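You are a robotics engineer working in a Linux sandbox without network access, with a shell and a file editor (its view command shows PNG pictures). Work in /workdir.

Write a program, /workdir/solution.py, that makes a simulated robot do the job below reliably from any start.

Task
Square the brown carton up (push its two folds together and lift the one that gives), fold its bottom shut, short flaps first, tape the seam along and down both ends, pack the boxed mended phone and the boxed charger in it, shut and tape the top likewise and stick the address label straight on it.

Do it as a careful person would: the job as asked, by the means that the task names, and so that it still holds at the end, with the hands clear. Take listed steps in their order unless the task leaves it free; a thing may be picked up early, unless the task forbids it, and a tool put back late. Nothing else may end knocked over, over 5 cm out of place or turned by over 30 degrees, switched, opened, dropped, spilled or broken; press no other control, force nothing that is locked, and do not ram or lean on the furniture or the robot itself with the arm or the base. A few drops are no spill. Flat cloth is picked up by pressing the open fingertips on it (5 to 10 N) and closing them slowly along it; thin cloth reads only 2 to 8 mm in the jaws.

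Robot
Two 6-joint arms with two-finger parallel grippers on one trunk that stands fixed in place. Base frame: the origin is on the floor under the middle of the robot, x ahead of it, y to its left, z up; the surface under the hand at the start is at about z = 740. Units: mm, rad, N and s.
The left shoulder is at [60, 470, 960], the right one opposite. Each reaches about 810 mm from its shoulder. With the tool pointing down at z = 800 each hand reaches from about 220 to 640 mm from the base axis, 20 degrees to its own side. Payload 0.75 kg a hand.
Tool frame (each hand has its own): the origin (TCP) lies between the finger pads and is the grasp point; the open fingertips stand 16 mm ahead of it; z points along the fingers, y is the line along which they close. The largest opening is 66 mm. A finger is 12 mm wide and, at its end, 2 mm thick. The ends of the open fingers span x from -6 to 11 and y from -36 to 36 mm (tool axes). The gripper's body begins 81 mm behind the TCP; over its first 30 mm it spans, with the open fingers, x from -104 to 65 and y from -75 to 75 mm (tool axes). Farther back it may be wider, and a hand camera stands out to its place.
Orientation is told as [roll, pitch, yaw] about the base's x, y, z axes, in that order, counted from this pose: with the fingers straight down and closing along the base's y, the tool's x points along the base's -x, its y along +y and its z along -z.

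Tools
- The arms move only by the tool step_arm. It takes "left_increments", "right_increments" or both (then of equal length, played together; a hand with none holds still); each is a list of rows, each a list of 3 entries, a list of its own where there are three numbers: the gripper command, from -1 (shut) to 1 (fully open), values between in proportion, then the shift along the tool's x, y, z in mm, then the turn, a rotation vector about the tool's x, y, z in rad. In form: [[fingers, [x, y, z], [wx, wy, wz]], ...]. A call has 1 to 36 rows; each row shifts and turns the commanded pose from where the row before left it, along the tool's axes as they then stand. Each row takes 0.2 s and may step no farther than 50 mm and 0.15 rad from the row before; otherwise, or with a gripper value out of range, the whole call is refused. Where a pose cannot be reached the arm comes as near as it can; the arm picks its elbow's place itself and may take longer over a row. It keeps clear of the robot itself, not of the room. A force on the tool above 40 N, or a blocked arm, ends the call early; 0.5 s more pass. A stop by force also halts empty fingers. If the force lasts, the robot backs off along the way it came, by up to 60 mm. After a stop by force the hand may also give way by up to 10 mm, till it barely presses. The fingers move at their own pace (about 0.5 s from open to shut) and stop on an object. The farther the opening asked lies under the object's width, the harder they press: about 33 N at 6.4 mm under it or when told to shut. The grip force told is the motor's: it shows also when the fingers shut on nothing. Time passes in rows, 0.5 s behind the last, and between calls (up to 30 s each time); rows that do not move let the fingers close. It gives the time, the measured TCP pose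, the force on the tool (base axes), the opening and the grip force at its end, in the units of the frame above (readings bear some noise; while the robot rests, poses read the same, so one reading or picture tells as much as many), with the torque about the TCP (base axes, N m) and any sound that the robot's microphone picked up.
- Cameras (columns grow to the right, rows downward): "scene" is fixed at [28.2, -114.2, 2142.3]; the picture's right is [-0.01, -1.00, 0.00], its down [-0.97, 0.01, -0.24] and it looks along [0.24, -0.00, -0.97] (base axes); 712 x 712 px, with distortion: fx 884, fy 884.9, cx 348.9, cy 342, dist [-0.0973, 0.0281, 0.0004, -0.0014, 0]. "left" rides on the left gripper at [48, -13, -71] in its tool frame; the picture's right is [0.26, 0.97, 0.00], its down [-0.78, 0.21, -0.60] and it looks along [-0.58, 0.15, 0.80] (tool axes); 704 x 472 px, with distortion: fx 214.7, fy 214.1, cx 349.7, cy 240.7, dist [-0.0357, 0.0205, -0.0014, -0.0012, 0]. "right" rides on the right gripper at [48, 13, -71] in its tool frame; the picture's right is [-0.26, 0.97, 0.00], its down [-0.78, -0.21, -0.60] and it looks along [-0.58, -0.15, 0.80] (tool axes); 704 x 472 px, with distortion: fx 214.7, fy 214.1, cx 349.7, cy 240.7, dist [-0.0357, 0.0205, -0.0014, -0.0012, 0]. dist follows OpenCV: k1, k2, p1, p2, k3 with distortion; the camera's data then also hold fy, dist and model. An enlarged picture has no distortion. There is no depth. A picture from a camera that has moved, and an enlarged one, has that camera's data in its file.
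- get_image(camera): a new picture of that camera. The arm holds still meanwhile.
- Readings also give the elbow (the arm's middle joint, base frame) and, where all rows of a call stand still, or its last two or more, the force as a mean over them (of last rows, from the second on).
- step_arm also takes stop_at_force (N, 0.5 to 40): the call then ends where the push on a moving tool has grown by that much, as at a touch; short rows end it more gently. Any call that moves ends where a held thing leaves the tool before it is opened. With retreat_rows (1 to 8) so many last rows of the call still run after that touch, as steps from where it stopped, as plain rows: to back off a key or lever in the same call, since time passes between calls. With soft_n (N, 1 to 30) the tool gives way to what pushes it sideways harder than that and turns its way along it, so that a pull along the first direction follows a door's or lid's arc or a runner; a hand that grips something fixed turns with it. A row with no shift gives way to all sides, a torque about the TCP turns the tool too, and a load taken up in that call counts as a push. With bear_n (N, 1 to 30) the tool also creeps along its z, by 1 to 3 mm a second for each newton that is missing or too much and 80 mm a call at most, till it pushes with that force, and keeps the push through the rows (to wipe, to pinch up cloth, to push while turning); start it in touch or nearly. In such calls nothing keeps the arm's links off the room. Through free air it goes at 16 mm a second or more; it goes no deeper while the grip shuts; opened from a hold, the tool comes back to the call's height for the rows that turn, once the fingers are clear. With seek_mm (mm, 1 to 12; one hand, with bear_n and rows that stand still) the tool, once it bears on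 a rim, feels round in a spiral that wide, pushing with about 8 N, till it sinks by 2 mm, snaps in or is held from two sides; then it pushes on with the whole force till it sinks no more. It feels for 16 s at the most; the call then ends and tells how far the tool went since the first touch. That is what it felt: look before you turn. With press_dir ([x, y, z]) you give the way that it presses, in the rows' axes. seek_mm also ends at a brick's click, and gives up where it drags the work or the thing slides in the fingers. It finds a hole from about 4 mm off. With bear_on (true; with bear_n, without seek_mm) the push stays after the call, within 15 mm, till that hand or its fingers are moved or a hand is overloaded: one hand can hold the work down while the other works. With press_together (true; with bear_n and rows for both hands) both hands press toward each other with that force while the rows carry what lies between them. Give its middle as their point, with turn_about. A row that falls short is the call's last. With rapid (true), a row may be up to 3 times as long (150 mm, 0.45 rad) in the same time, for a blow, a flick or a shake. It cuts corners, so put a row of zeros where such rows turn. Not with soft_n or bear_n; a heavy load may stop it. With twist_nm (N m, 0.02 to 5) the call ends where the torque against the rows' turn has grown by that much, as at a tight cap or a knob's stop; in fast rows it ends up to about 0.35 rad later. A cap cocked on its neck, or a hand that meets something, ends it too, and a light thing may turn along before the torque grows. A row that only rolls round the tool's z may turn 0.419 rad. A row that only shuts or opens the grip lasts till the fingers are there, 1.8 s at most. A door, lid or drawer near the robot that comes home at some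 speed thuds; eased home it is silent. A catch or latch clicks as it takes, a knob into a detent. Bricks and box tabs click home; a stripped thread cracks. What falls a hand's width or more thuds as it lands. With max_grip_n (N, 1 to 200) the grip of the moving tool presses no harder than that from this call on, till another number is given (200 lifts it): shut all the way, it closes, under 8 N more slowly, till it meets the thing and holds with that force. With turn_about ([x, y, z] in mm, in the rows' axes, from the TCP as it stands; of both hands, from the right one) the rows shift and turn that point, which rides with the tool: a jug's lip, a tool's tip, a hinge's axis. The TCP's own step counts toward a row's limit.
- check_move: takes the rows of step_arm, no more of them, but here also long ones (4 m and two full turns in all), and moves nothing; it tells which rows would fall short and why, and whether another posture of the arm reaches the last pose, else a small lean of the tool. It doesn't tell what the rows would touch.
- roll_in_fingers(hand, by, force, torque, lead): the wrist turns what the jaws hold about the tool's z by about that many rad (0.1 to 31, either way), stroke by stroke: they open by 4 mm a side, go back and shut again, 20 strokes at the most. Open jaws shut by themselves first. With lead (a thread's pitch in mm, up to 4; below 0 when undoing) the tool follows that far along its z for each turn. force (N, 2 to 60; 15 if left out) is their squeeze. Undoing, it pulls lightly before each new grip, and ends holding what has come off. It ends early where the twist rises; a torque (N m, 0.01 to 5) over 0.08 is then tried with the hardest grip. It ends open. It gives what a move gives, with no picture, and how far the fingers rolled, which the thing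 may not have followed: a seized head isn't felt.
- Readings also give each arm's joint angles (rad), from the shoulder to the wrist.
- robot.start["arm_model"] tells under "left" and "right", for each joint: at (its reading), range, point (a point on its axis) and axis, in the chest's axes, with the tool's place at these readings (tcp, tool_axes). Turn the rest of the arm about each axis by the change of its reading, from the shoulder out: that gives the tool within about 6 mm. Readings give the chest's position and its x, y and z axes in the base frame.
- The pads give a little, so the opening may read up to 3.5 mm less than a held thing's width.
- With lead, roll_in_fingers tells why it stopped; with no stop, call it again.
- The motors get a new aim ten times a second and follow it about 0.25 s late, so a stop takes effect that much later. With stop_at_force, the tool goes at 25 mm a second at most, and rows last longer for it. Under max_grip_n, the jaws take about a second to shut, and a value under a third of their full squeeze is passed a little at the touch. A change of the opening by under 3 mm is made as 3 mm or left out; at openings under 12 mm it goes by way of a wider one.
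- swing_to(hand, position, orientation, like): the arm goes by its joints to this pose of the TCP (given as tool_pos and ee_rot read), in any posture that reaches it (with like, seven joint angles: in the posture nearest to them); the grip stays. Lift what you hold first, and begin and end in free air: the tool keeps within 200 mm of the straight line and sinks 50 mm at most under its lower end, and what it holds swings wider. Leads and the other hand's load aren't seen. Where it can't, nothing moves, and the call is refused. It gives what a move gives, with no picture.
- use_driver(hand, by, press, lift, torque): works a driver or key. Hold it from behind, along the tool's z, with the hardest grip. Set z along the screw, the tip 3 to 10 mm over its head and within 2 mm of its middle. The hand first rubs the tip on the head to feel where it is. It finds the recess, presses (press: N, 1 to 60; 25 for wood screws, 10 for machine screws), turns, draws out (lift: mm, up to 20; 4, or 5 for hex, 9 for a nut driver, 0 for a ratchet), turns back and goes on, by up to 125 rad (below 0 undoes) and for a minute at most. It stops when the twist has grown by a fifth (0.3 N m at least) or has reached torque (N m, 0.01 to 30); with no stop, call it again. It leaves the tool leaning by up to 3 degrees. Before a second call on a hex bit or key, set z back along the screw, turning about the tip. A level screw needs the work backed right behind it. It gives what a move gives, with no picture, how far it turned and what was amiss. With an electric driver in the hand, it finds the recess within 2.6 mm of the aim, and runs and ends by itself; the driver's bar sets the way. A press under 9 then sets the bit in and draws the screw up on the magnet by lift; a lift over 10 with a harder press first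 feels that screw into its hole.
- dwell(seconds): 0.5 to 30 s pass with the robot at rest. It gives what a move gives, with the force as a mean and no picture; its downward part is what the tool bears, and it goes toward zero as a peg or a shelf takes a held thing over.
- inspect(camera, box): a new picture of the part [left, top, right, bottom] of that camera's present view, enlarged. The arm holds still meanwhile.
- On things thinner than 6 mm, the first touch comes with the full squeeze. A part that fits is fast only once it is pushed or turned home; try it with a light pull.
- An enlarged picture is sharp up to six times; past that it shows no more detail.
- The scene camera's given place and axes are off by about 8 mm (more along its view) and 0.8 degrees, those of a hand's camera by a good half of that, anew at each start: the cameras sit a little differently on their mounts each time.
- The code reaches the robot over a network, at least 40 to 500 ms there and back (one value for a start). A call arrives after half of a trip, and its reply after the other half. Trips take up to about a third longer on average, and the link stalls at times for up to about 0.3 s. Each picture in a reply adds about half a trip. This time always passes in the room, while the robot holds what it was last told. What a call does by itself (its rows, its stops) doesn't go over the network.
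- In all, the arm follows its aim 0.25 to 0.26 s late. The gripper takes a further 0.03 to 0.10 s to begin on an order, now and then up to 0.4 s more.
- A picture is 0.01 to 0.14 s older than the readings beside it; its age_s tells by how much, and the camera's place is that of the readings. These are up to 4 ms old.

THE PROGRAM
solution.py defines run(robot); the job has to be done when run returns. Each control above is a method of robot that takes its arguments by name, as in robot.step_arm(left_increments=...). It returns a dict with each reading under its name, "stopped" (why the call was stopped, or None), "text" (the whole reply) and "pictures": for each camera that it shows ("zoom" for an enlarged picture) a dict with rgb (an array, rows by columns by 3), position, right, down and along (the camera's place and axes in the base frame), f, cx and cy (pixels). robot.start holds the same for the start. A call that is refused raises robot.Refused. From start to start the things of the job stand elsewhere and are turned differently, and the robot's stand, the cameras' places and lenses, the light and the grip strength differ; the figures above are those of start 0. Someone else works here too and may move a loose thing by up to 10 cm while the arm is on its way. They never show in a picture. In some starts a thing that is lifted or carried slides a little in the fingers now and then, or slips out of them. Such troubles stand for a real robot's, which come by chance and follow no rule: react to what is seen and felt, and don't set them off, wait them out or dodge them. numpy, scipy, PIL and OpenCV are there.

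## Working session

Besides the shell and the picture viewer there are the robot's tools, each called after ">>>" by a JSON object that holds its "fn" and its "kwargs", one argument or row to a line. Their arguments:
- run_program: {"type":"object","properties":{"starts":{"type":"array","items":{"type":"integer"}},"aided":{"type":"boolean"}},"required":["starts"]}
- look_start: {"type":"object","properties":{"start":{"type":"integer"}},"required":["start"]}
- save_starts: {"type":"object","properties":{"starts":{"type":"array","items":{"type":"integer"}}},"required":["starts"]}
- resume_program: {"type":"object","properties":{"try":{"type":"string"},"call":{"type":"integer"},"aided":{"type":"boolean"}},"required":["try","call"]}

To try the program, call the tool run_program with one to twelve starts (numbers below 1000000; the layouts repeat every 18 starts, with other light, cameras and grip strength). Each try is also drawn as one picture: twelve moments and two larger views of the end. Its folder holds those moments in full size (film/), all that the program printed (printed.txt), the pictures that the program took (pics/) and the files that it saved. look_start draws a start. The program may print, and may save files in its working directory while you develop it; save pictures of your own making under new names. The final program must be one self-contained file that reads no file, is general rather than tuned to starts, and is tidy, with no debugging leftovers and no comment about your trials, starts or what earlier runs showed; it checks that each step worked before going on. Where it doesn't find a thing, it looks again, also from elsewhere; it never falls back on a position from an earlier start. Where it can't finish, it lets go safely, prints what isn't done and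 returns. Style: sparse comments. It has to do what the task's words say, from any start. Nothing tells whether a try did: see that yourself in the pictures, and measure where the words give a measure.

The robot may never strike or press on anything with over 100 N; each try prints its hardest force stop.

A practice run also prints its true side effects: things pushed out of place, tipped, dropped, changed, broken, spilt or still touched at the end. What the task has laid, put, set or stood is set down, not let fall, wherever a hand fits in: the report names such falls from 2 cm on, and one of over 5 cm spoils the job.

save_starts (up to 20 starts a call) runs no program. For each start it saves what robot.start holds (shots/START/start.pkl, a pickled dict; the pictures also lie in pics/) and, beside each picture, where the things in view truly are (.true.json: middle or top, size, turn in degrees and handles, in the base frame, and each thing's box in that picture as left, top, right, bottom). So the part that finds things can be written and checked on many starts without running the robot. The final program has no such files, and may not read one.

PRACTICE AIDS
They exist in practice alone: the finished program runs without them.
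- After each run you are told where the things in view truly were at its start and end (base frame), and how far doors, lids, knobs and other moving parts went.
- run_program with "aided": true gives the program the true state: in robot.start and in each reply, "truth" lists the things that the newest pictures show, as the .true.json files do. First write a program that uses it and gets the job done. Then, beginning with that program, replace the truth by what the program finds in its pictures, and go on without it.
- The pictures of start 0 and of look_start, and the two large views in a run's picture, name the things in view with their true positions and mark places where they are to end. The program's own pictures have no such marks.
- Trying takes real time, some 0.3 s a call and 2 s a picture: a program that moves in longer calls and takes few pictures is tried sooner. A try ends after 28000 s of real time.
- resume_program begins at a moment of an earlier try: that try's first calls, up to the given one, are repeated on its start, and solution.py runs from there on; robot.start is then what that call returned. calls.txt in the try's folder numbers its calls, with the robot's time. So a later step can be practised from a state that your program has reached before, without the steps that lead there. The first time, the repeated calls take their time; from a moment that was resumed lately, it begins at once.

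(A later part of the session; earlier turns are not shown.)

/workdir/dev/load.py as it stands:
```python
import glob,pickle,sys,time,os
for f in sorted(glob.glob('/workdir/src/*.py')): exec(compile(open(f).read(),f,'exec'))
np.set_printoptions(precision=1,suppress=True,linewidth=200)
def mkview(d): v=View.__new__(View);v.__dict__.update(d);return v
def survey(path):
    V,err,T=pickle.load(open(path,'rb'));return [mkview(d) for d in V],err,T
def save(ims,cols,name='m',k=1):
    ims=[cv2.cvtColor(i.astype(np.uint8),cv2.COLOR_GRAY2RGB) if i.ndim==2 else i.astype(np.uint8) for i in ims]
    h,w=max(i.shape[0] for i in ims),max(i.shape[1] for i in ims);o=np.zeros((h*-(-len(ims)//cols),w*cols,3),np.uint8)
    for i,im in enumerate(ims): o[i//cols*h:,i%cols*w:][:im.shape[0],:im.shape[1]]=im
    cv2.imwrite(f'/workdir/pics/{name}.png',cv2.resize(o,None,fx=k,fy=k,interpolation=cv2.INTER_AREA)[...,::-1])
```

```bash
cd /workdir; ls dev; cat dev/off2.py; cat dev/regress.py; cat b.sh; cat dev/harness.py
```

```text
cal.py
cl.py
conf.py
design.py
drops.py
e1.py
e10.py
e11.py
e12.py
e13.py
e14.py
e15.py
e16.py
e17.py
e18.py
e19.py
e2.py
e3.py
e4.py
e5.py
e6.py
e7.py
e8.py
e9.py
fake.py
fake2.py
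fit1.py
fit2.py
fit3.py
fit4.py
fit5.py
geo.py
geo2.py
gunfit.py
gv.py
h.py
hang.py
harness.py
harness_truth.py.txt
known.py
lay.py
layouts.py
lib0.py
lib1.py
load.py
off.py
off2.py
plan.py
plans.py
rec.py
regress.py
s1.py
s2.py
s3.py
s4.py
s5.py
s6.py
s7.py
s8.py
slips.py
sub.py
survey.py
t1.py
t10.py
t2.py
t3.py
t4.py
t44.py
t48.py
t5.py
t6.py
t7.py
t8.py
t9.py
t_cal.py
t_cal2.py
tapelog.py
th5.py
th6.py
th7.py
th8.py
ti5.py
ti6.py
tp3.py
tp4.py
x1.py
x10.py
x11.py
x12.py
x2.py
x3.py
x5.py
x6.py
x7.py
x8.py
x9.py
exec(open('rec.py').read())
def crop(v,centre,half,n=712):
    reach=min(half*v.f[0]/norm(centre-v.c),v.size.min()/2-1);m=np.clip(v.project(centre),reach,v.size-reach);d=unit(np.r_[(m-v.middle)/v.f,1])
    w=View.__new__(View);w.__dict__.update(v.__dict__);k=n/2/reach;w.f=v.f*k;w.middle=(v.middle-m)*k+n/2;w.size=vec(n,n)
    w.rgb=cv2.warpAffine(v.rgb,np.array([[k,0,n/2-m[0]*k],[0,k,n/2-m[1]*k]]),(n,n),flags=cv2.INTER_CUBIC);return w
class FakeEyes:
    def __init__(s,views): s.views=views;s.n=0
    def calibrate(s): pass
    def picture(s,camera):
        c=[v for v in s.views if v.camera==camera]
        return min(c,key=lambda v:v.f[0]) if camera=='scene' else c[-1]
    def zoom(s,centre,half,whole=None):
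        s.n+=1;c=[v for v in s.views if v.camera=='scene' and v.inside(v.project(centre+vec((1,1,0),(1,-1,0),(-1,1,0),(-1,-1,0))*half*.55)).all()]
        v=max(c,key=lambda v:v.f[0]) if c else s.picture('scene');return crop(v,centre,half)
class FakeRig:
    def __init__(s,arm): s.arm,s.boxes,s.hull=arm,{'platform':PLATFORM},TABLE_TOP
    def park(s,*a): pass
    def enter(s,*a): print('  [elsewhere]',end='');raise Failed()
def sight(r):
    s=Sight.__new__(Sight);s.rig=FakeRig(r['arm']);s.eyes=FakeEyes(r['views']);s.table={};s.found={};s.doubted={};s.last=None;return s
SC=[]
_f=fitted
def fitted(m,p,x=None,**o):
    f=_f(m,p,x,**o);SC.append((m,[p],f));return f
exec(open('off2.py').read())
import sys
kind=sys.argv[1]
for run in sys.argv[2:]:
  for d in sorted(glob.glob(f'/workdir/runs/{run}')):
    run=os.path.basename(d)
    if not os.path.exists(d+'/record.pkl'): continue
    raw=pickle.load(open(d+'/record.pkl','rb'))
    steps={f[0]['step'] for f in raw}
    try: rs=records(run,[kind])
    except Exception as e: print(run,'skip',e);continue
    for r in rs:
        if len(r['views'])<3: continue
        name='red tape gun' if kind=='gun' else NAMES[r['args'][0]]
        t=r['truth'].get(name)
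        if not t: continue
        if kind=='gun' and abs(t['yaw']-10)<3 and t['tilt']<5: continue
        marks=sorted(int(f.split('_')[-1][:-4]) for f in glob.glob(d+'/mark_*.pkl'))
        job=jobat(run,max([k for k in marks if k<=r['step']+(r['step'] in(7,17))] or marks[:1]))
        s=sight(r);s.rig.boxes=dict(job.rig.boxes);s.rig.hull=job.rig.hull;s.table=dict(job.sight.table)
        try: g=getattr(s,kind)(*r['args'])
        except Failed: print(run,r['i'],'NOT FOUND; was',r['result'] is not None,t['centre'],t['tilt']);continue
        mid=(lambda g:g.p+g.R@GUN_MIDDLE) if kind=='gun' else (lambda g:g.centre)
        was=None if r['result'] is None else round(norm((mid(r['result'])-t['centre'])[:2]))
        print(run,r['i'],'err',round(norm((mid(g)-t['centre'])[:2])),'was',was,'sc',round(s.found['gun' if kind=='gun' else r['args'][0]][1],2),'tilt',t['tilt'],flush=True)
#!/bin/bash
# ./b.sh [-r RUN STEP] [python assignments]   builds the practice program
cd /workdir; R="RESUME=None"
if [ "$1" = -r ]; then
  f=$(find runs/$2* -name "mark_$3.pkl" | head -1)
  R=$(python3 -c "
import base64,pickle,sys,zlib
b=open('$f','rb').read();print('RESUME=%r'%base64.b64encode(zlib.compress(b)));print('$f call',pickle.loads(b)[1],file=sys.stderr)")
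  shift 3
fi
(cat src/*.py dev/harness.py; echo "$R"; echo "UNTIL=99;SHOW=()"; for a in "$@"; do echo "$a"; done) > solution.py; python3 -m py_compile solution.py; date


# ---- practice harness
GUN_MIDDLE=vec(153.5,17,0)
import pickle,base64,time,traceback
LOG=open('log.txt','w') if not globals().get('OFFLINE') else open('/tmp/log.txt','w')
T={};NOW={};SHOTS=[];N=[0]
def log(*a): print(N[0],*a,file=LOG,flush=True)
def fm(v): return '['+' '.join(f'{x:.0f}' for x in np.ravel(v))+']'
def fc(c):
    if isinstance(c,Lying): return f'L({c.x:.0f},{c.y:.0f},{c.az:.0f}) th{c.angle:.1f}'
    if isinstance(c,Standing): return f'S({c.x:.0f},{c.y:.0f},{c.az:.0f}) z{c.level:.0f} s{fm(c.shorts)} l{fm(c.longs)} k{c.skew:.1f}'
    return str(c)
def absorb(r):
    if r.get('truth'):
        NOW.clear()
        for t in r['truth']: NOW[t['name'].replace('brown carton ','')]=t
        T.update(NOW)
_read=Arm.read
def read(self,reply): _read(self,reply);self.force=np.array(reply[self.side+'_contact_force'])
Arm.read=read
_call=Rig.call
def call(self,name,**k):
    try: r=_call(self,name,**k)
    except Failed as e: N[0]+=REFUSED_COUNTS;log(name,'REFUSED',e);raise
    N[0]+=1;absorb(r)
    if name in('step_arm','dwell'):
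        sides=[s for s in SIDES if s+'_increments' in k or name=='dwell'];self.pending=(name,sides,len(k.get(sides[0]+'_increments',[])),r.get('heard'),r['stopped'],r.get('clock'))
        if r['stopped'] or name=='dwell' or 'max_grip_n' in k: flush(self)
    elif r.get('stopped') or r.get('heard'): log(name,r.get('stopped'),r.get('heard'))
    return r
REFUSED_COUNTS=1
def flush(rig):
    p=rig.__dict__.pop('pending',None)
    if p: log(p[0][:4],p[2],f't{p[5]:.0f}',' '.join(f'{s[0]}{fm(a.p)} e{fm(a.lag())} F{fm(a.force)} Ty{a.torque[1]:.2f} g{a.gap:.1f}' for s in p[1] for a in [rig.arm[s]]),p[3] or '',p[4] or '')
_play=Rig.play
def play(self,paths,**o):
    for side in paths:
        if self.arm[side].command is None: self.swing(side,self.arm[side].q)
    size=4 if any(self.arm[s].weight>3 for s in paths) else 36
    self.rows(*next(iter(paths.items())))
    for i in range(0,min(map(len,paths.values())),size): _play(self,{s:p[i:i+size] for s,p in paths.items()},**o);flush(self)
Rig.call,Rig.play=call,play
_view=Eyes.view
def view(self,picture,camera):
    v=_view(self,picture,camera);v.n=N[0];SHOTS.append(v);return v
Eyes.view=view
def true_carton(guess):
    t=T['brown carton'];P=lambda k:vec(*NOW[k]['pivot'])
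    th=next((a+b*NOW[k]['now'] for k,a,b in(('left wall',0,1),('right wall',0,1),('back wall',180,-1)) if k in NOW),None)
    if th is None: th=T['left wall']['now']
    if t['tilt']<20 and t['centre'][2]<760: return Lying(*t['centre'][:2],t['yaw'],th)
    if abs(t['tilt']-90)>12: raise Failed(f'carton tumbled {t}')
    c=vec(*t['centre']);e='bottom' if c[2]>830 else 'top';w=heading(t['yaw']);n=across(w);n=n*np.sign(n@(vec(*T['inside']['top'])-c))
    cs,sn=cos_sin(th);m=c+n*76.8*sn+w*75*cs;az=guess.az+wrap(t['yaw']-guess.az,180);u,v=heading(az),heading(az+90)
    longs,shorts=list(getattr(guess,'longs',(0,0))),list(getattr(guess,'shorts',(0,0)))
    for k,d,axis,out in(('front',-n,v,longs),('back',n,v,longs),('left',-w,u,shorts),('right',w,u,shorts)):
        if f'{k} {e} flap' in NOW: out[int(d@axis>0)]=NOW[f'{k} {e} flap']['now']
    return Standing(*m[:2],az,RIM_ON_FLAPS if e=='bottom' else RIM_UPRIGHT,tuple(shorts),tuple(longs),(90-th)*np.sign((w@u)*(n@v)))
NAMES={'charger':'boxed charger','phone':'boxed mended phone'}
def true_item(name):
    t=T[NAMES[name]];half=ITEMS[name]/2
    if t['tilt']>45: half=half[[0,2,1]]
    return Box(vec(*t['centre']),turn(Z,t['yaw']),half)
def true_gun():
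    t=T['red tape gun'];Q=turn(Z,t['yaw']);return Frame(vec(*t['centre'])-Q@GUN_MIDDLE,Q)
def true_label():
    t=T['address label'];return Frame(vec(*t['centre']),turn(Z,wrap(t['yaw']+90,180)))
class Free: pass
class TrueSight: pass
def true_held_gun(a):
    t=T['red tape gun'];c,h=(a.R.T@(vec(*p)-a.p) for p in(t['centre'],t['handles'][0]));d=DOWN@(c-h)
    G=DOWN@turn(Y,-np.degrees(np.arctan2(d[2],d[0])))@turn(Z,np.degrees(np.arctan2(d[1],np.hypot(d[0],d[2])))-10.3)
    return Frame(c-G@GUN_MIDDLE,G)
def par(h,h0): R=h.R@h0.R.T;return np.r_[h.p+h.R@GRASP-h0.p-h0.R@GRASP,np.degrees(rotvec(R))]
SCORE=[0]
_refine=refine
def refine(*a,**k):
    f=_refine(*a,**k);SCORE.append(f.score);return f
def versus(s,k,a,r):
    if r is None: return 'None'
    if k=='carton':
        try: t=true_carton(r)
        except Exception as e: return fc(r)+f' truth? {e}'
        return f"{fc(r)} sc{s.found['carton'][1]:.2f} err{fm([r.x-t.x,r.y-t.y,wrap(r.az-t.az,180)])}"+('' if type(t) is type(r) and t.level==r.level else ' WRONG STATE')+(f' true th{t.angle}' if isinstance(t,Lying) else f' true k{t.skew:.1f}')
    if k=='item': t=true_item(a[0]);return f"{a[0]} {fm(r.centre)} sc{s.found[a[0]][1]:.2f} err{fm([*(r.centre-t.centre),wrap(azimuth(r.R[:,0])-azimuth(t.R[:,0]),180)])}"
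    if k=='gun': t=T['red tape gun'];return f"{fm(r.p+r.R@GUN_MIDDLE)} {azimuth(r.R[:,0]):.0f} n{r.R[2,2]:.0f} t{r.R[2,1]:.0f} sc{s.found[k][1]:.2f} true{fm(t['centre'])} {t['yaw']:.0f} tilt{t['tilt']}"
    if k in('gun','label'): t=true_gun() if k=='gun' else true_label();return f"{fm(r.p)} {azimuth(r.R[:,0]):.0f} sc{s.found[k][1]:.2f} err{fm([*(r.p-t.p),wrap(azimuth(r.R[:,0])-azimuth(t.R[:,0]))])}"
    if k=='held_gun':
        arm=s.rig.arm['right'];t=true_held_gun(arm);return f"{fm(par(r,SQUARE_HOLD))} sc{max(SCORE[2::2]):.2f} true{fm(par(t,SQUARE_HOLD))} roller err{fm(arm.R@(r.p+r.R@ROLLER-t.p-t.R@ROLLER))}"
    if k=='inside': t=true_item(a[0]);return f"{a[0]} {fm(r.centre)} {fm(r.half)} sc{s.found[a[0]][1]:.2f} err{fm([*(r.centre-t.centre),wrap(azimuth(r.R[:,0])-azimuth(t.R[:,0]),180)])} along {(r.centre-a[1].at(0))@a[1].u:.0f}"
    if k=='held_item': return f"{fm(r.p-a[0].p)} {fm(np.degrees(rotvec(r.R@a[0].R.T)))} sc{max(SCORE[2::2]):.2f}"
    if k=='survey': return ' '.join([fc(r.flat),*[versus(s,'item',[n],b) for n,b in r.items.items()],versus(s,'gun',0,r.gun),versus(s,'label',0,r.label),f'front {r.front}'])
    return str(np.round(r,1)) if k in('held_label','label_at') else str(r)
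def plain(x):
    if hasattr(x,'_fields'): return (type(x).__name__,[plain(k) for k in x],'nt')
    if isinstance(x,dict): return {k:plain(v) for k,v in x.items()}
    if isinstance(x,(tuple,list)): return type(x)(plain(k) for k in x)
    if type(x).__name__ in('Job','Rig','Arm','Planner','Eyes','View','Free','Sight','TrueSight','Recorded'): return (type(x).__name__,id(x),'ref')
    return x
def freeze(root,skip=('robot','rgb','swept','cache','found','near')):
    objs={}
    def walk(x):
        if isinstance(x,dict): [walk(v) for v in x.values()]
        elif isinstance(x,(tuple,list)): [walk(v) for v in x]
        elif isinstance(plain(x),tuple) and id(x) not in objs:
            d={k:v for k,v in x.__dict__.items() if k not in skip};objs[id(x)]=plain(d);walk(d)
    walk(root);return plain(root),objs
def thaw(frozen):
    root,objs=frozen;made={}
    def up(x):
        if isinstance(x,tuple) and len(x)==3 and isinstance(x[2],str) and x[2]=='nt': return globals()[x[0]](*[up(k) for k in x[1]])
        if isinstance(x,tuple) and len(x)==3 and isinstance(x[2],str) and x[2]=='ref':
            if x[1] not in made: c=globals()[x[0]];made[x[1]]=o=c.__new__(c);o.__dict__.update(up(objs[x[1]]))
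            return made[x[1]]
        if isinstance(x,dict): return {k:up(v) for k,v in x.items()}
        if isinstance(x,(tuple,list)): return type(x)(up(k) for k in x)
        return x
    return up(root)
RECORD=[]
class Recorded:
    def __init__(s,inner): s.inner=inner
    def __getattr__(s,k):
        if k=='inner' or k.startswith('__'): raise AttributeError(k)
        f=getattr(s.inner,k)
        if not callable(f): return f
        def g(*a):
            SHOTS.clear();del SCORE[1:];r=None;t0=time.process_time()
            try: r=f(*a);return r
            finally:
                try: text=versus(s.inner,k,a,r) if k!='confirm' else a[0]+fm(vec(*SCORE[1:])*100)
                except Exception as e: text=f'{fc(r)} ({e!r})'
                log('SEE',k,text,f'{time.process_time()-t0:.1f}s')
                RECORD.append(freeze(dict(kind=k,args=a,result=r,views=list(SHOTS),arm=s.inner.rig.arm,truth=dict(NOW),step=STEP[0])))
        return g
STEP=[0]
def run(robot):
    first=0;absorb(robot.start)
    if RESUME:
        import zlib
        first,N[0],known,st=pickle.loads(zlib.decompress(base64.b64decode(RESUME)));job=thaw(st);T.update(known);job.rig.robot=robot;job.rig.boxes=job.planner.boxes;job.planner.swept=[]
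        job.sight=job.sight.inner
        job.sight.found={};job.gun_home=job.planner.layout.gun;job.__dict__.setdefault('charger_end',1);job.__dict__.setdefault('label_skew',0)
        if globals().get('SYNC'):
            N[0]=SYNC;job.rig.read(robot.start)
            for arm in job.rig.arm.values(): arm.empty();arm.command,arm.aim,arm.q_aim=None,Pose(arm.p,arm.R,min(1.0,arm.gap/33-1)),arm.q
            job.held_gun=None
    else: job=Job(robot)
    job.sight=Recorded(job.sight);steps=job.steps();t0=time.process_time();line=[]
    try:
        for k in range(first,min(len(steps),UNTIL)):
            STEP[0]=k
            if k: pickle.dump((k,N[0],T,freeze(job)),open(f'mark_{k}.pkl','wb'))
            log('==== STEP',k,steps[k][0])
            def step():
                try: steps[k][1]()
                except Failed as e: log('FAILED',e,'<'.join(f'{f.name}:{f.lineno}' for f in traceback.extract_tb(e.__traceback__)[::-1]));print(f'  @{N[0]} step {k}',end=' ');raise
            job.attempt(step);log('DONE',fc(job.carton))
            if k in SHOW: print(k,fc(job.carton))
            if k==18 and 'address label' in T:
                c=true_carton(job.carton.facing(0));t=T['address label'];d=vec(*t['centre'])-c.at(0);print('label',fm([d@c.u,d@c.v,d[2]]),'skew',round(wrap(t['yaw']+90-c.az,180),1),t['tilt'])
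        else:
            if UNTIL<len(steps): pickle.dump((UNTIL,N[0],T,freeze(job)),open(f'mark_{UNTIL}.pkl','wb'))
    except Failed: print('NOT DONE from',k,steps[k][0])
    finally: pickle.dump(RECORD,open('record.pkl','wb'));print('calls',N[0],'cpu',round(time.process_time()-t0))
```

```bash
cd /workdir; cat src/f_sight.py
```

```text
# ------------------------------------------------------------------- sight

def carton_boxes(middle, u, v, angle, upper, lower):
    """Walls and flaps as slabs; the flaps' angles go -u, +u, -v, +v."""
    up, boxes = np.cross(u, v), []
    w = u * cos_sin(angle)[0] + v * cos_sin(angle)[1]
    side = np.cross(w, up)
    walls = ([(u * HALF_LONG * s, side * s, w, HALF_WIDE, CARD) for s in (-1, 1)]
             + [(w * HALF_WIDE * s, v * s, u, HALF_LONG, 0) for s in (-1, 1)])
    for (offset, out, along, half, drop), *angles in zip(walls, upper, lower):
        centre = middle + offset + out * CARD / 2
        boxes.append(Box(centre, np.array([along, out, up]).T, vec(half + 1.5, CARD / 2, HALF_HIGH - drop)))
        for end, (c, s) in zip((up, -up), map(cos_sin, angles)):
            d = end * c - out * s
            boxes.append(Box(centre + end * (HALF_HIGH - drop) + d * 38, np.array([along, out * c + end * s, d]).T,
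                             vec(half - 3, CARD / 2, 38)))
    return boxes


def lying_shape(carton):
    c, s = np.multiply(cos_sin(carton.angle), HALF_WIDE)
    return Shape(carton_boxes(carton.at(c, 0, CARD + s), carton.u, Z, carton.angle, [0] * 4, [0] * 4))


def standing_shape(carton):
    tape = [Box(carton.at(0, 0, 3.2), turn(Z, carton.az), vec(HALF_LONG, 24, 0.6))] * (carton.longs == SHUT)
    return Shape(tape + carton_boxes(carton.at(0, 0, -HALF_HIGH), carton.u, carton.v, 90 - carton.skew,
                                     carton.shorts + carton.longs, [90 * (carton.level == RIM_UPRIGHT)] * 4))


def rims(gun, *arcs):
    return np.vstack([arc(gun.p + gun.R @ (centre + Z * z), gun.R, *rest) for centre, z, *rest in arcs])


def drum_lines(gun, centre, radius, count):
    """The outline of a drum that lies on its round side, as seen from above."""
    n = gun.R[:, 2]
    rim = gun.p + gun.R @ centre + radius * np.array([lean(across(n), a) for a in np.linspace(90, 270, count)])
    return polyline(np.vstack([rim + n * 25, rim[::-1] - n * 25, rim[:1] + n * 25]))


def gun_shape(gun):
    plate = polyline(gun.p + PLATE @ gun.R.T)
    if on_edge(gun):
        lines = [plate, drum_lines(gun, ROLL, 54.5, 8), drum_lines(gun, ROLLER, 12.5, 3)]
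    elif gun.R[2, 2] > 0:
        lines = [rims(gun, (ROLL, 25, 54.5, 24), (ROLL, 25, 38.4, 18), (ROLL, 25, 36.8, 18),
                      (ROLL, 28, 14.5, 8), (ROLLER, 27, 12.5, 7))]
    else:
        lines = [plate, rims(gun, (ROLL, -25, 54.5, 10, 20, 160), (ROLL, -25, 37, 6, 25, 155))]
    return Shape([Box(gun.p + gun.R @ vec(65.7, 0.5, 0), gun.R, vec(64.5, 10.8, 16.5))], np.vstack(lines))


def held_gun_shape(gun):
    """What the camera of the hand that holds it makes out."""
    gun = gun._replace(p=gun.p + gun.R @ SEEN_AHEAD)
    return Shape([], np.vstack([rectangle(gun.p + gun.R @ vec(64, 0, 13.4), *(gun.R[:, :2] * (64, 11)).T),
                                rims(gun, (ROLL, 24, 54.7, 12, 175, 365), (ROLL, 24, 37.8, 10, 175, 365),
                                     (ROLL, 28.6, 14.4, 5, 175, 365), (ROLLER, 25.6, 12.3, 4, -100, 100))]))


def rectangle(centre, along, aside):
    return polyline(centre + vec((1, 1), (1, -1), (-1, -1), (-1, 1), (1, 1)) @ [along, aside])


def label_lines(label):
    return rectangle(label.p, *(label.R[:, :2] * LABEL / 2).T)


def hanging_label_shape(arm, skew, along, aside, twist, droop, roll):
    up = arm.R[:, 1] * np.sign(arm.R[2, 1])
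    d = turn(up, twist - skew) @ arm.R[:, 2]
    side = turn(d, roll) @ np.cross(up, d)
    spine = [arm.p + arm.R[:, 2] * TIP + d * (along - 15) + side * aside]
    for bend in (0, 0.45, 0.75, 0.92, 1):
        spine.append(spine[-1] + turn(side, droop * bend) @ d * LABEL[0] / 5)
    left, right = (spine + side * LABEL[1] * k for k in (0.5, -0.5))
    return Shape([], polyline(np.vstack([left, right[::-1], left[:1]])))


def feeder_shape(label):
    return Shape([], np.vstack([label_lines(label),
                                rectangle(label.p + label.R @ vec(30, 0, -2), *(label.R[:, :2] * (54.5, 59.3)).T)[[0, 1, 3]]]))


def leaflet_shape(leaflet):
    return Shape([], rectangle(leaflet.p + leaflet.R[:, 2] * 152.5, leaflet.R[:, 1] * 211, leaflet.R[:, 2] * 152.5))


# x holds a thing's x, y and azimuth and what else gives its shape; make turns these into the thing.
Model = namedtuple('Model', 'name make shape x spread level')


def carton_model(carton):
    if isinstance(carton, Lying):
        return Model('carton', Lying, lying_shape, carton, (6, 6, 2, 4), carton.hull().centre[2])

    def make(x, y, az, skew, *flaps):
        return Standing(x, y, az, carton.level, flaps[:2] or SHUT, flaps[2:] or SHUT, skew)
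    loose = (carton.shorts + carton.longs) * (carton.longs != SHUT)
    return Model('carton', make, standing_shape, (*carton[:3], carton.skew, *loose),
                 [6, 6, 2, 2] + [6] * len(loose), carton.level)


def item_models(name, guess, base):
    """The item on either of its long faces."""
    def model(half):
        return Model(name, lambda x, y, az: Box(vec(x, y, base + half[2]), turn(Z, az), half), lambda box: Shape([box]),
                     placing(*guess[:2]), (5, 5, 3), base + 2 * half[2])
    half = ITEMS[name] / 2
    return [model(half) for half in sorted([half, half[[0, 2, 1]]], key=lambda half: norm(half - guess.half))]


def gun_model(guess, Q, height, spot):
    level = TABLE + height + Q[2] @ (spot - ROLL)

    def make(x, y, az):
        return Frame(vec(x, y, level) - turn(Z, az) @ Q @ spot, turn(Z, az) @ Q)
    return Model('gun', make, gun_shape, placing(guess.p + guess.R @ spot, guess.R), (5, 5, 2), level + 20)


def label_model(place, height, shape):
    return Model('label', lambda x, y, az: Frame(vec(x, y, height), turn(Z, az)), shape, place, (5, 5, 2), height)


def feeder_model(place):
    return label_model(place, TABLE + LABEL_HEIGHT, feeder_shape)


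def leaflet_model(place):
    def make(x, y, az):
        return Frame(vec(x, y, TABLE), turn(Z, az) @ turn(Y, 29))
    return Model('leaflet', make, leaflet_shape, place, (6, 6, 2), TABLE + 60)


def placing(p, R):
    return (*p[:2], azimuth(R[:, 0]))


def fitted(model, picture, x=None, **options):
    return refine(picture, lambda *x: model.shape(model.make(*x)), model.x if x is None else x, model.spread, **options)


# A thing's tones less the table's, weighted like this, come to about FULL_COLOUR unless it glares.
COLOURS = {'phone': vec(0, -1.5, -1.5), 'charger': vec(0, -3, 3), 'gun': vec(0, 2, -2)}
OWN_BOXES = {'gun': GUN_BOXES, 'label': FEEDER_BOXES}
SURE, LIKELY, FULL_COLOUR = 0.55, 0.36, 2.0
CORE = np.array(list(product(np.linspace(-0.9, 0.9, 12), (-0.6, 0, 0.6), (-0.6, 0, 0.6))))
SEEN_AHEAD = vec(5.5, 0, 0)


class Sight:
    """Finds things in pictures, and sees how the work has come out."""

    def __init__(self, rig):
        self.rig, self.eyes = rig, Eyes(rig)
        self.table, self.found, self.doubted = {}, {}, {}
        self.last = self.near = None

    def edges(self, view, *names):
        """A view's edges, with the arms and all but the named things in the way."""
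        skip = [box for name in names for box in OWN_BOXES.get(name, [name])]
        return Edges(view, [box for name, box in dict(self.rig.boxes, carton=self.rig.hull).items() if name not in skip],
                     np.vstack([arm.balls(arm.q) for arm in self.rig.arm.values()]))

    def close_up(self, model, x, whole=None):
        points = segments(model.shape(model.make(*x))).reshape(-1, 3)
        self.near = self.edges(self.eyes.zoom((points.min(0) + points.max(0)) / 2, 250, whole), model.name)
        return self.near

    def glance(self, camera, *names):
        picture = self.edges(self.eyes.picture(camera), *names)
        points = grid(vec(410, -130, TABLE), (110, 280), 10)
        if picture.sees(points).sum() > 100:
            self.table[camera] = np.median(picture.at(points[picture.sees(points)]), 0)
        return picture

    def glances(self, model):
        """The scene camera's view, and then a hand's from above one place after another."""
        yield self.glance('scene', model.name)
        for x, y in [model.x[:2]] + [(400, y) for y in (250, 20, -230, -480)]:
            side, point = SIDES[int(y < 0)], vec(np.clip(x, 300, 600), y, TABLE)
            out = heading(azimuth(point - SHOULDER[side]))
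            along = lean(out, np.interp(norm(point - SHOULDER[side]), (450, 750), (5, 35)))
            with suppress(Failed):
                self.rig.park(SIDES[side == 'left'])
                self.rig.enter(side, [Pose(point - along * 270, hand(along, across(out), out), 1.0)])
                yield self.glance(side, model.name)

    def colour(self, name, picture, points):
        """How strongly the thing's colour shows at each point."""
        table = self.table.get(picture.view.camera, self.table['scene'])
        return (picture.at(points) - table) @ COLOURS[name] * picture.sees(points)

    def fit(self, model, picture, x=None):
        """A model's fit; it counts for less where the thing's colour is weak, or little of the gun is in view."""
        fit = fitted(model, picture, x)
        if model.name not in COLOURS:
            return fit
        box = model.shape(model.make(*fit.x)).boxes[0]
        points = box.centre + CORE * box.half @ box.R.T
        share = self.colour(model.name, picture, points).sum() / FULL_COLOUR / max(picture.sees(points).sum(), len(CORE) / 4)
        shown = fit.weight / 20 if model.name == 'gun' else 1
        return fit._replace(score=fit.score * np.clip(share, 0, 1) ** 0.5 * np.clip(shown, 0, 1))

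    def patches(self, model, picture, reach):
        """Sets of places within reach where the thing may be: around the peaks of its colour, if it has one."""
        points = grid(vec(*model.x[:2], model.level), reach)
        if model.name not in COLOURS:
            return [points.reshape(-1, 3)]
        colour, patches = cv2.blur(self.colour(model.name, picture, points), (5, 5)), []
        while colour.max() > 0.7 and len(patches) < 7:
            mask = cv2.dilate((colour > 0.65 * colour.max()).astype(np.uint8), np.ones((7, 7)))
            labels = cv2.connectedComponents(mask)[1]
            patch = labels == labels.flat[colour.argmax()]
            patches.append(points[patch])
            colour[patch] = 0
        return patches

    def likeliest(self, models, picture, patches, turns):
        """Models and their fits, the best first."""
        found = []
        for model in models:
            def shape(*x):
                return model.shape(model.make(*x, *model.x[3:]))
            starts = [x for places in patches(model) for x in search(picture, shape, places, model.x[2] + turns)]
            found += [(model, self.fit(model, picture, (*x, *model.x[3:]))) for x in [model.x[:3]] + starts]
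        return sorted(found, key=lambda k: -k[1].score)

    def find(self, models, reach, turns):
        """The thing as one of its models has it: where it is expected, or else wherever it is seen."""
        fit = self.fit(models[0], self.close_up(models[0], models[0].x))
        if fit.score > SURE:
            return self.keep(models[0], fit)
        for picture in self.glances(models[0]):
            found = self.likeliest(models, picture, lambda model: self.patches(model, picture, reach), turns)[:3]
            near = self.close_up(found[0][0], found[0][1].x, picture.view)
            model, fit = max([(model, self.fit(model, near, fit.x)) for model, fit in found], key=lambda k: k[1].score)
            if fit.score > LIKELY:
                return self.keep(model, fit)
        raise Failed(f'the {model.name} was not found')

    def keep(self, model, fit):
        self.found[model.name] = model._replace(x=fit.x), fit.score
        return model.make(*fit.x)

    def survey(self):
        rig = self.rig
        self.eyes.calibrate()
        self.glance('scene')
        leaflet = self.find([leaflet_model((650, -200, 0))], (180, 220), np.arange(-12, 13, 2))
        rig.boxes['leaflet'] = Box(leaflet.p + leaflet.R @ vec(22, 0, 153), leaflet.R, vec(24, 212, 154))
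        label = self.label(Frame(vec(550, 150, TABLE), np.eye(3)))
        rig.boxes.update(feeder_boxes(label))
        fixed = dict(rig.boxes)
        items = {name: self.item(name, Box(vec(400, 150, TABLE), np.eye(3), size / 2)) for name, size in ITEMS.items()}
        gun = self.gun(Frame(vec(250, -500, TABLE), np.eye(3)), GUN_RESTS[:1])
        rig.boxes.update(items, **gun_boxes(gun))
        flat = self.last = self.find([carton_model(Lying(400, -100, -90, FLAT_ANGLE))], (190, 220), np.arange(-39, 40, 3))
        rig.park()
        return Layout(flat, items, gun, label, fixed, *self.bare_table(items))

    def bare_table(self, items):
        """The table's front edge, and the points where it is not seen to be bare."""
        picture, points = self.glance('scene'), grid(vec(400, 100, TABLE), (300, 500))
        tone = picture.at(points) - self.table['scene']
        taken = ~picture.sees(points) | (tone[..., 0] < -0.25) & (tone[..., 1] + tone[..., 2] < -0.25) | (tone[..., 0] < -0.8)
        taken &= ~hidden(points, picture.view.c, [box._replace(half=box.half + 5) for box in items.values()])
        taken = cv2.morphologyEx(taken.astype(np.uint8), cv2.MORPH_OPEN, np.ones((3, 3))) > 0
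        kept = cv2.erode(taken.astype(np.uint8), np.ones((3, 3))) == 0
        kept[::3, ::3] = True
        clutter = points[taken & kept]
        return np.median(points[taken.argmin(0), 0, 0]), np.c_[clutter, np.zeros(len(clutter))]

    def carton(self, guess):
        """The carton, which is near the guess unless a step has left it as it was before."""
        lying = isinstance(self.last, Lying)
        states = [guess, self.last] + ([self.last._replace(angle=30)] if lying else [])
        carton = self.find([carton_model(state) for state in dict.fromkeys(states)], 130, np.arange(-88, 92, 4))
        model = carton_model(carton)
        best = fitted(model, self.near)
        hinges = [(0, 45, 93)] * 2 + [(-20, 0, 25, 53)] * 2
        for k, angles in [(3, range(2, 115, 16))] if isinstance(carton, Lying) else zip(range(4, len(best.x)), hinges):
            for angle in angles:
                if abs(best.x[k] - angle) > 15:
                    other = fitted(model, self.near, np.r_[best.x[:k], angle, best.x[k + 1:]], rounds=((8, 1.5), (5, 0.9)))
                    best = other if other.score > best.score + 0.03 and other.weight > best.weight else best
        self.last = self.keep(model, best)
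        return self.last

    def item(self, name, guess):
        return self.find(item_models(name, guess, TABLE), (350, 600), np.arange(0, 180, 6))

    def gun(self, guess, rests=GUN_RESTS):
        return self.find([gun_model(guess, *rest) for rest in rests], (500, 500), np.arange(0, 360, 3))

    def label(self, guess):
        return self.find([feeder_model(placing(*guess))], (200, 300), np.arange(-50, 51, 5))

    def confirm(self, name, *sides):
        """Fails if the thing is no longer seen where it was found, unless that doubt has just proved idle."""
        model, score = self.found[name]
        if norm(self.doubted.pop(name, np.inf) - model.x[:2]) < 5:
            return
        for camera in ('scene',) + sides:
            fit = fitted(model, self.close_up(model, model.x) if camera == 'scene' else self.glance(camera, name))
            if fit.score > 0.55 * score and norm(fit.x[:2] - model.x[:2]) < 7:
                return
        self.doubted[name] = model.x[:2]
        raise Failed(f'the {name} may have been moved')

    def in_hand(self, side, held, shape, spread):
        """A held thing's frame in the tool's axes, as that hand's camera sees it."""
        arm, view = self.rig.arm[side], self.eyes.picture(side)
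        coarse, fine = Edges(view.reduced(4)), Edges(view.reduced(2))

        def make(*x):
            R = from_rotvec(np.radians(x[3:]))
            return Frame(R @ held.p + x[:3], R @ held.R)

        def seen(*x):
            p, R = make(*x)
            return shape(Frame(arm.p + arm.R @ p, arm.R @ R))

        best = Fit(np.zeros(6), 0)
        for dx, dz, pitch in product((0, -12, 12), (0, 12), (0, -10, 10)):
            start = vec(dx, 0, dz, 0, pitch, 0)
            x = refine(coarse, seen, start, spread, rounds=((10, 1.5), (5, 0.8)), length=10).x
            fit = refine(fine, seen, x, spread, rounds=((6, 1.2), (4, 0.8)), length=7, guess=start)
            fit = fit._replace(weight=fit.weight - norm(fit.x / spread))
            best = fit if fit.weight > best.weight + 2 else best
        return make(*best.x * (vec(*spread) > 2))

    def held_item(self, held, half):
        return self.in_hand('left', held, lambda item: Shape([Box(*item, half - 0.5)]), (6, 2, 6, 4, 5, 2))

    def held_gun(self, held):
        return self.in_hand('right', held, held_gun_shape, (6, 2, 6, 1, 4, 5))

    def held_label(self, skew):
        """How far the label has slid along and aside in the left fingers, and has turned there."""
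        arm = self.rig.arm['left']
        picture = Edges(self.eyes.zoom(arm.p + arm.R[:, 2] * 50, 170))
        fit = max([refine(picture, lambda *x: hanging_label_shape(arm, skew, *x),
                          (along, aside, twist, 23, -1), (5, 5, 4, 4, 1.5))
                   for along, aside, twist in product((2, 12), (0, -10, 10), (-1, -11, 9))], key=lambda fit: fit.score)
        return fit.x[:3] if fit.score > 0.45 else None

    def inside(self, name, carton):
        """Where the item lies in the open carton, if it does."""
        picture = Edges(self.near.view, standing_shape(carton).boxes)
        points = grid(vec(carton.x, carton.y, FLOOR + ITEMS[name][2]), (105, 70), 4, turn(Z, carton.az))
        points = points[picture.sees(points)]
        card = np.median(picture.at(points), 0)

        def stands_out(points):  # by its colour or its glare
            tone = picture.at(points) - card
            return (tone @ COLOURS[name] > 0.7) | (tone[:, 0] > 0.5)

        points = points[stands_out(points)]
        if len(points) * 16 < 0.3 * ITEMS[name][:2].prod():
            return None
        models = item_models(name, Box(points.mean(0), np.eye(3), ITEMS[name] / 2), FLOOR)
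        item = self.keep(*self.likeliest(models, picture, lambda _: [points], np.arange(0, 180, 6))[0])
        core = item.centre + CORE * item.half @ item.R.T
        return item if stands_out(core[picture.sees(core)]).mean() > 0.85 else None

    def taped(self, carton):
        """Whether the seam differs in tone from the card beside it all along."""
        tone = self.near.at(grid(carton.at(0, 0, CARD), (100, 45), 5, turn(Z, carton.az)))[::4]
        return norm(np.median(tone[:, 6:13], 1) - np.median(tone[:, [0, 1, 2, -3, -2, -1]], 1)).min() > 0.06

    def label_at(self, centre, az):
        """The azimuth of a label that lies near there, if one does."""
        model = label_model((*centre[:2], az), centre[2], lambda label: Shape([], label_lines(label)))
        picture = self.close_up(model, model.x)
        starts = search(picture, lambda *x: model.shape(model.make(*x)),
                        grid(centre, 30, 3).reshape(-1, 3), az + np.arange(-21, 22, 3))
        fit = max([fitted(model, picture, x) for x in [model.x] + starts], key=lambda fit: fit.score)
        return fit.x[2] if fit.score > 0.5 else None
```

```bash
cd /workdir; cat dev/rec.py; cat dev/plans.py; ls runs | tr '\n' ' ' | tail -c 1500
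```

```text
exec(open('/workdir/dev/load.py').read())
OFFLINE=True;_k=(Rig.call,Rig.play,Eyes.view,run)
exec(open('/workdir/dev/harness.py').read())
Rig.call,Rig.play,Eyes.view,run=_k
def records(run,kinds=None,steps=None):
    d=glob.glob(f'/workdir/runs/{run}')[0];out=[]
    import json
    files=[(int(os.path.basename(f).split('_')[0]),f[:-4]+'png',json.load(open(f))) for f in glob.glob(d+'/pics/*.json') if 'true' not in f];files.sort(key=lambda k:k[0]);last=[0]
    def find(v):
        c=[(n,f) for n,f,j in files if n>last[0] and norm(vec(*j['position'])-v.told[0])<.06 and abs(j['f']-v.f[0])<.06 and abs(j['cx']-.5-v.middle[0])<.06 and abs(j['cy']-.5-v.middle[1])<.06]
        last[0]=c[0][0];return c[0][1]
    for i,f in enumerate(pickle.load(open(d+'/record.pkl','rb'))):
        r=thaw(f);r['i']=i;r['run']=os.path.basename(d)
        for v in r['views']: v.path=find(v)
        if kinds and f[0]['kind'] not in kinds or steps is not None and f[0]['step'] not in steps: continue
        for v in r['views']: v.rgb=cv2.imread(v.path)[...,::-1].copy()
        out.append(r)
    return out
RUNS=['064_start1','064_start7']+[f'065_start{k}' for k in (0,2,4,5,6,8,10)]
def draw(pic,shape,k=1,col=(0,255,255),im=None,length=12):
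    if im is None: im=cv2.resize(pic.view.rgb,None,fx=k,fy=k,interpolation=cv2.INTER_CUBIC)
    i,t=pic.pieces(shape,length)
    for p in pic.view.project(on_lines(segments(shape),i,t[:,2:7:4])): cv2.line(im,*[tuple(((q+.5)*k*16-8).astype(int)) for q in p],col,1,cv2.LINE_AA,4)
    return im
def model(c):
    if isinstance(c,Lying): return lying_shape,list(c),(6,6,2,4)
    return (lambda *x:standing_shape(c.level,*x)),[c.x,c.y,c.az,c.skew,*c.shorts,*c.longs],(6,6,2,2,6,6,6,6)
def jobat(run,k):
    first,n,known,st=pickle.load(open(f'/workdir/runs/{run}/mark_{k}.pkl','rb'));job=thaw(st);job.rig.boxes=job.planner.boxes;job.planner.swept=[];job.sight=job.sight.inner;T.update(known);return job
exec(open('rec.py').read())
L={}
for f in sorted(glob.glob('/workdir/runs/*/mark_1.pkl')):
    run=f.split('/')[-2]
    if int(run[:3])>=75: L[int(run.split('start')[1])%18]=run
for n in [int(k) for k in sys.argv[1:]] or sorted(L):
    job=jobat(L[n],1);P=Planner(job.rig,job.planner.layout);spots,places=P.arrange();P.boxes.update(places)
    st=max(norm((roller_pose(s,SQUARE_HOLD,*k).p-SHOULDER['right'])[:2]) for s in (spots.bottom,spots.top) for k in TAPING)
    print(n,f'front {P.layout.front:.0f} st{st:.0f}',' '.join(f'({s.x:.0f},{s.y:.0f},{s.az:.0f})' for s in spots),[round(float(st(*[spots[n] for n in needs]))) for st,*needs in P.stages()],round(float(P.drag_grasp(P.layout.flat,spots.flat)[1])),flush=True)
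rt10 065_start2 065_start3 065_start4 065_start5 065_start6 065_start8 066_start5 067_start8 068_start8 069_start8 070_start5 071_start5 072_start5 073_start5 074_start5 075_start0 075_start3 075_start9 076_start0 077_start0 077_start11 077_start12 077_start9 078_start0 079_start0 080_start0 081_start1 081_start13 081_start14 081_start15 081_start16 081_start7 082_start14 083_start9 084_start12 084_start14 084_start15 084_start16 084_start2 084_start4 085_start4 086_start4 087_start0 087_start10 087_start17 087_start3 087_start5 087_start6 087_start8 088_start10 089_start17 090_start17 091_start18 091_start19 091_start24 091_start26 091_start6 091_start8 092_start26 093_start26 094_start6 095_start20 095_start21 095_start22 095_start23 095_start25 095_start27 095_start28 095_start29 096_start28 097_start28 098_start20 098_start25 098_start27 098_start30 098_start31 098_start32 098_start33 098_start34 099_start33 100_start33 101_start34 102_start33 103_start35 103_start36 103_start37 103_start38 103_start39 103_start40 103_start41 103_start42 103_start43 103_start44 103_start45 103_start46 104_start42 104_start47 104_start48 104_start49 104_start50 104_start51 104_start52 104_start53 105_start100 105_start101 105_start102 105_start103 105_start104 105_start105 106_start101 107_start101 108_start101 109_start101 110_start54 110_start55 110_start56 110_start57 111_start58 111_start59 111_start60 111_start61 111_start62 111_start63 111_start64 111_start65 111_start66 111_start67 
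```

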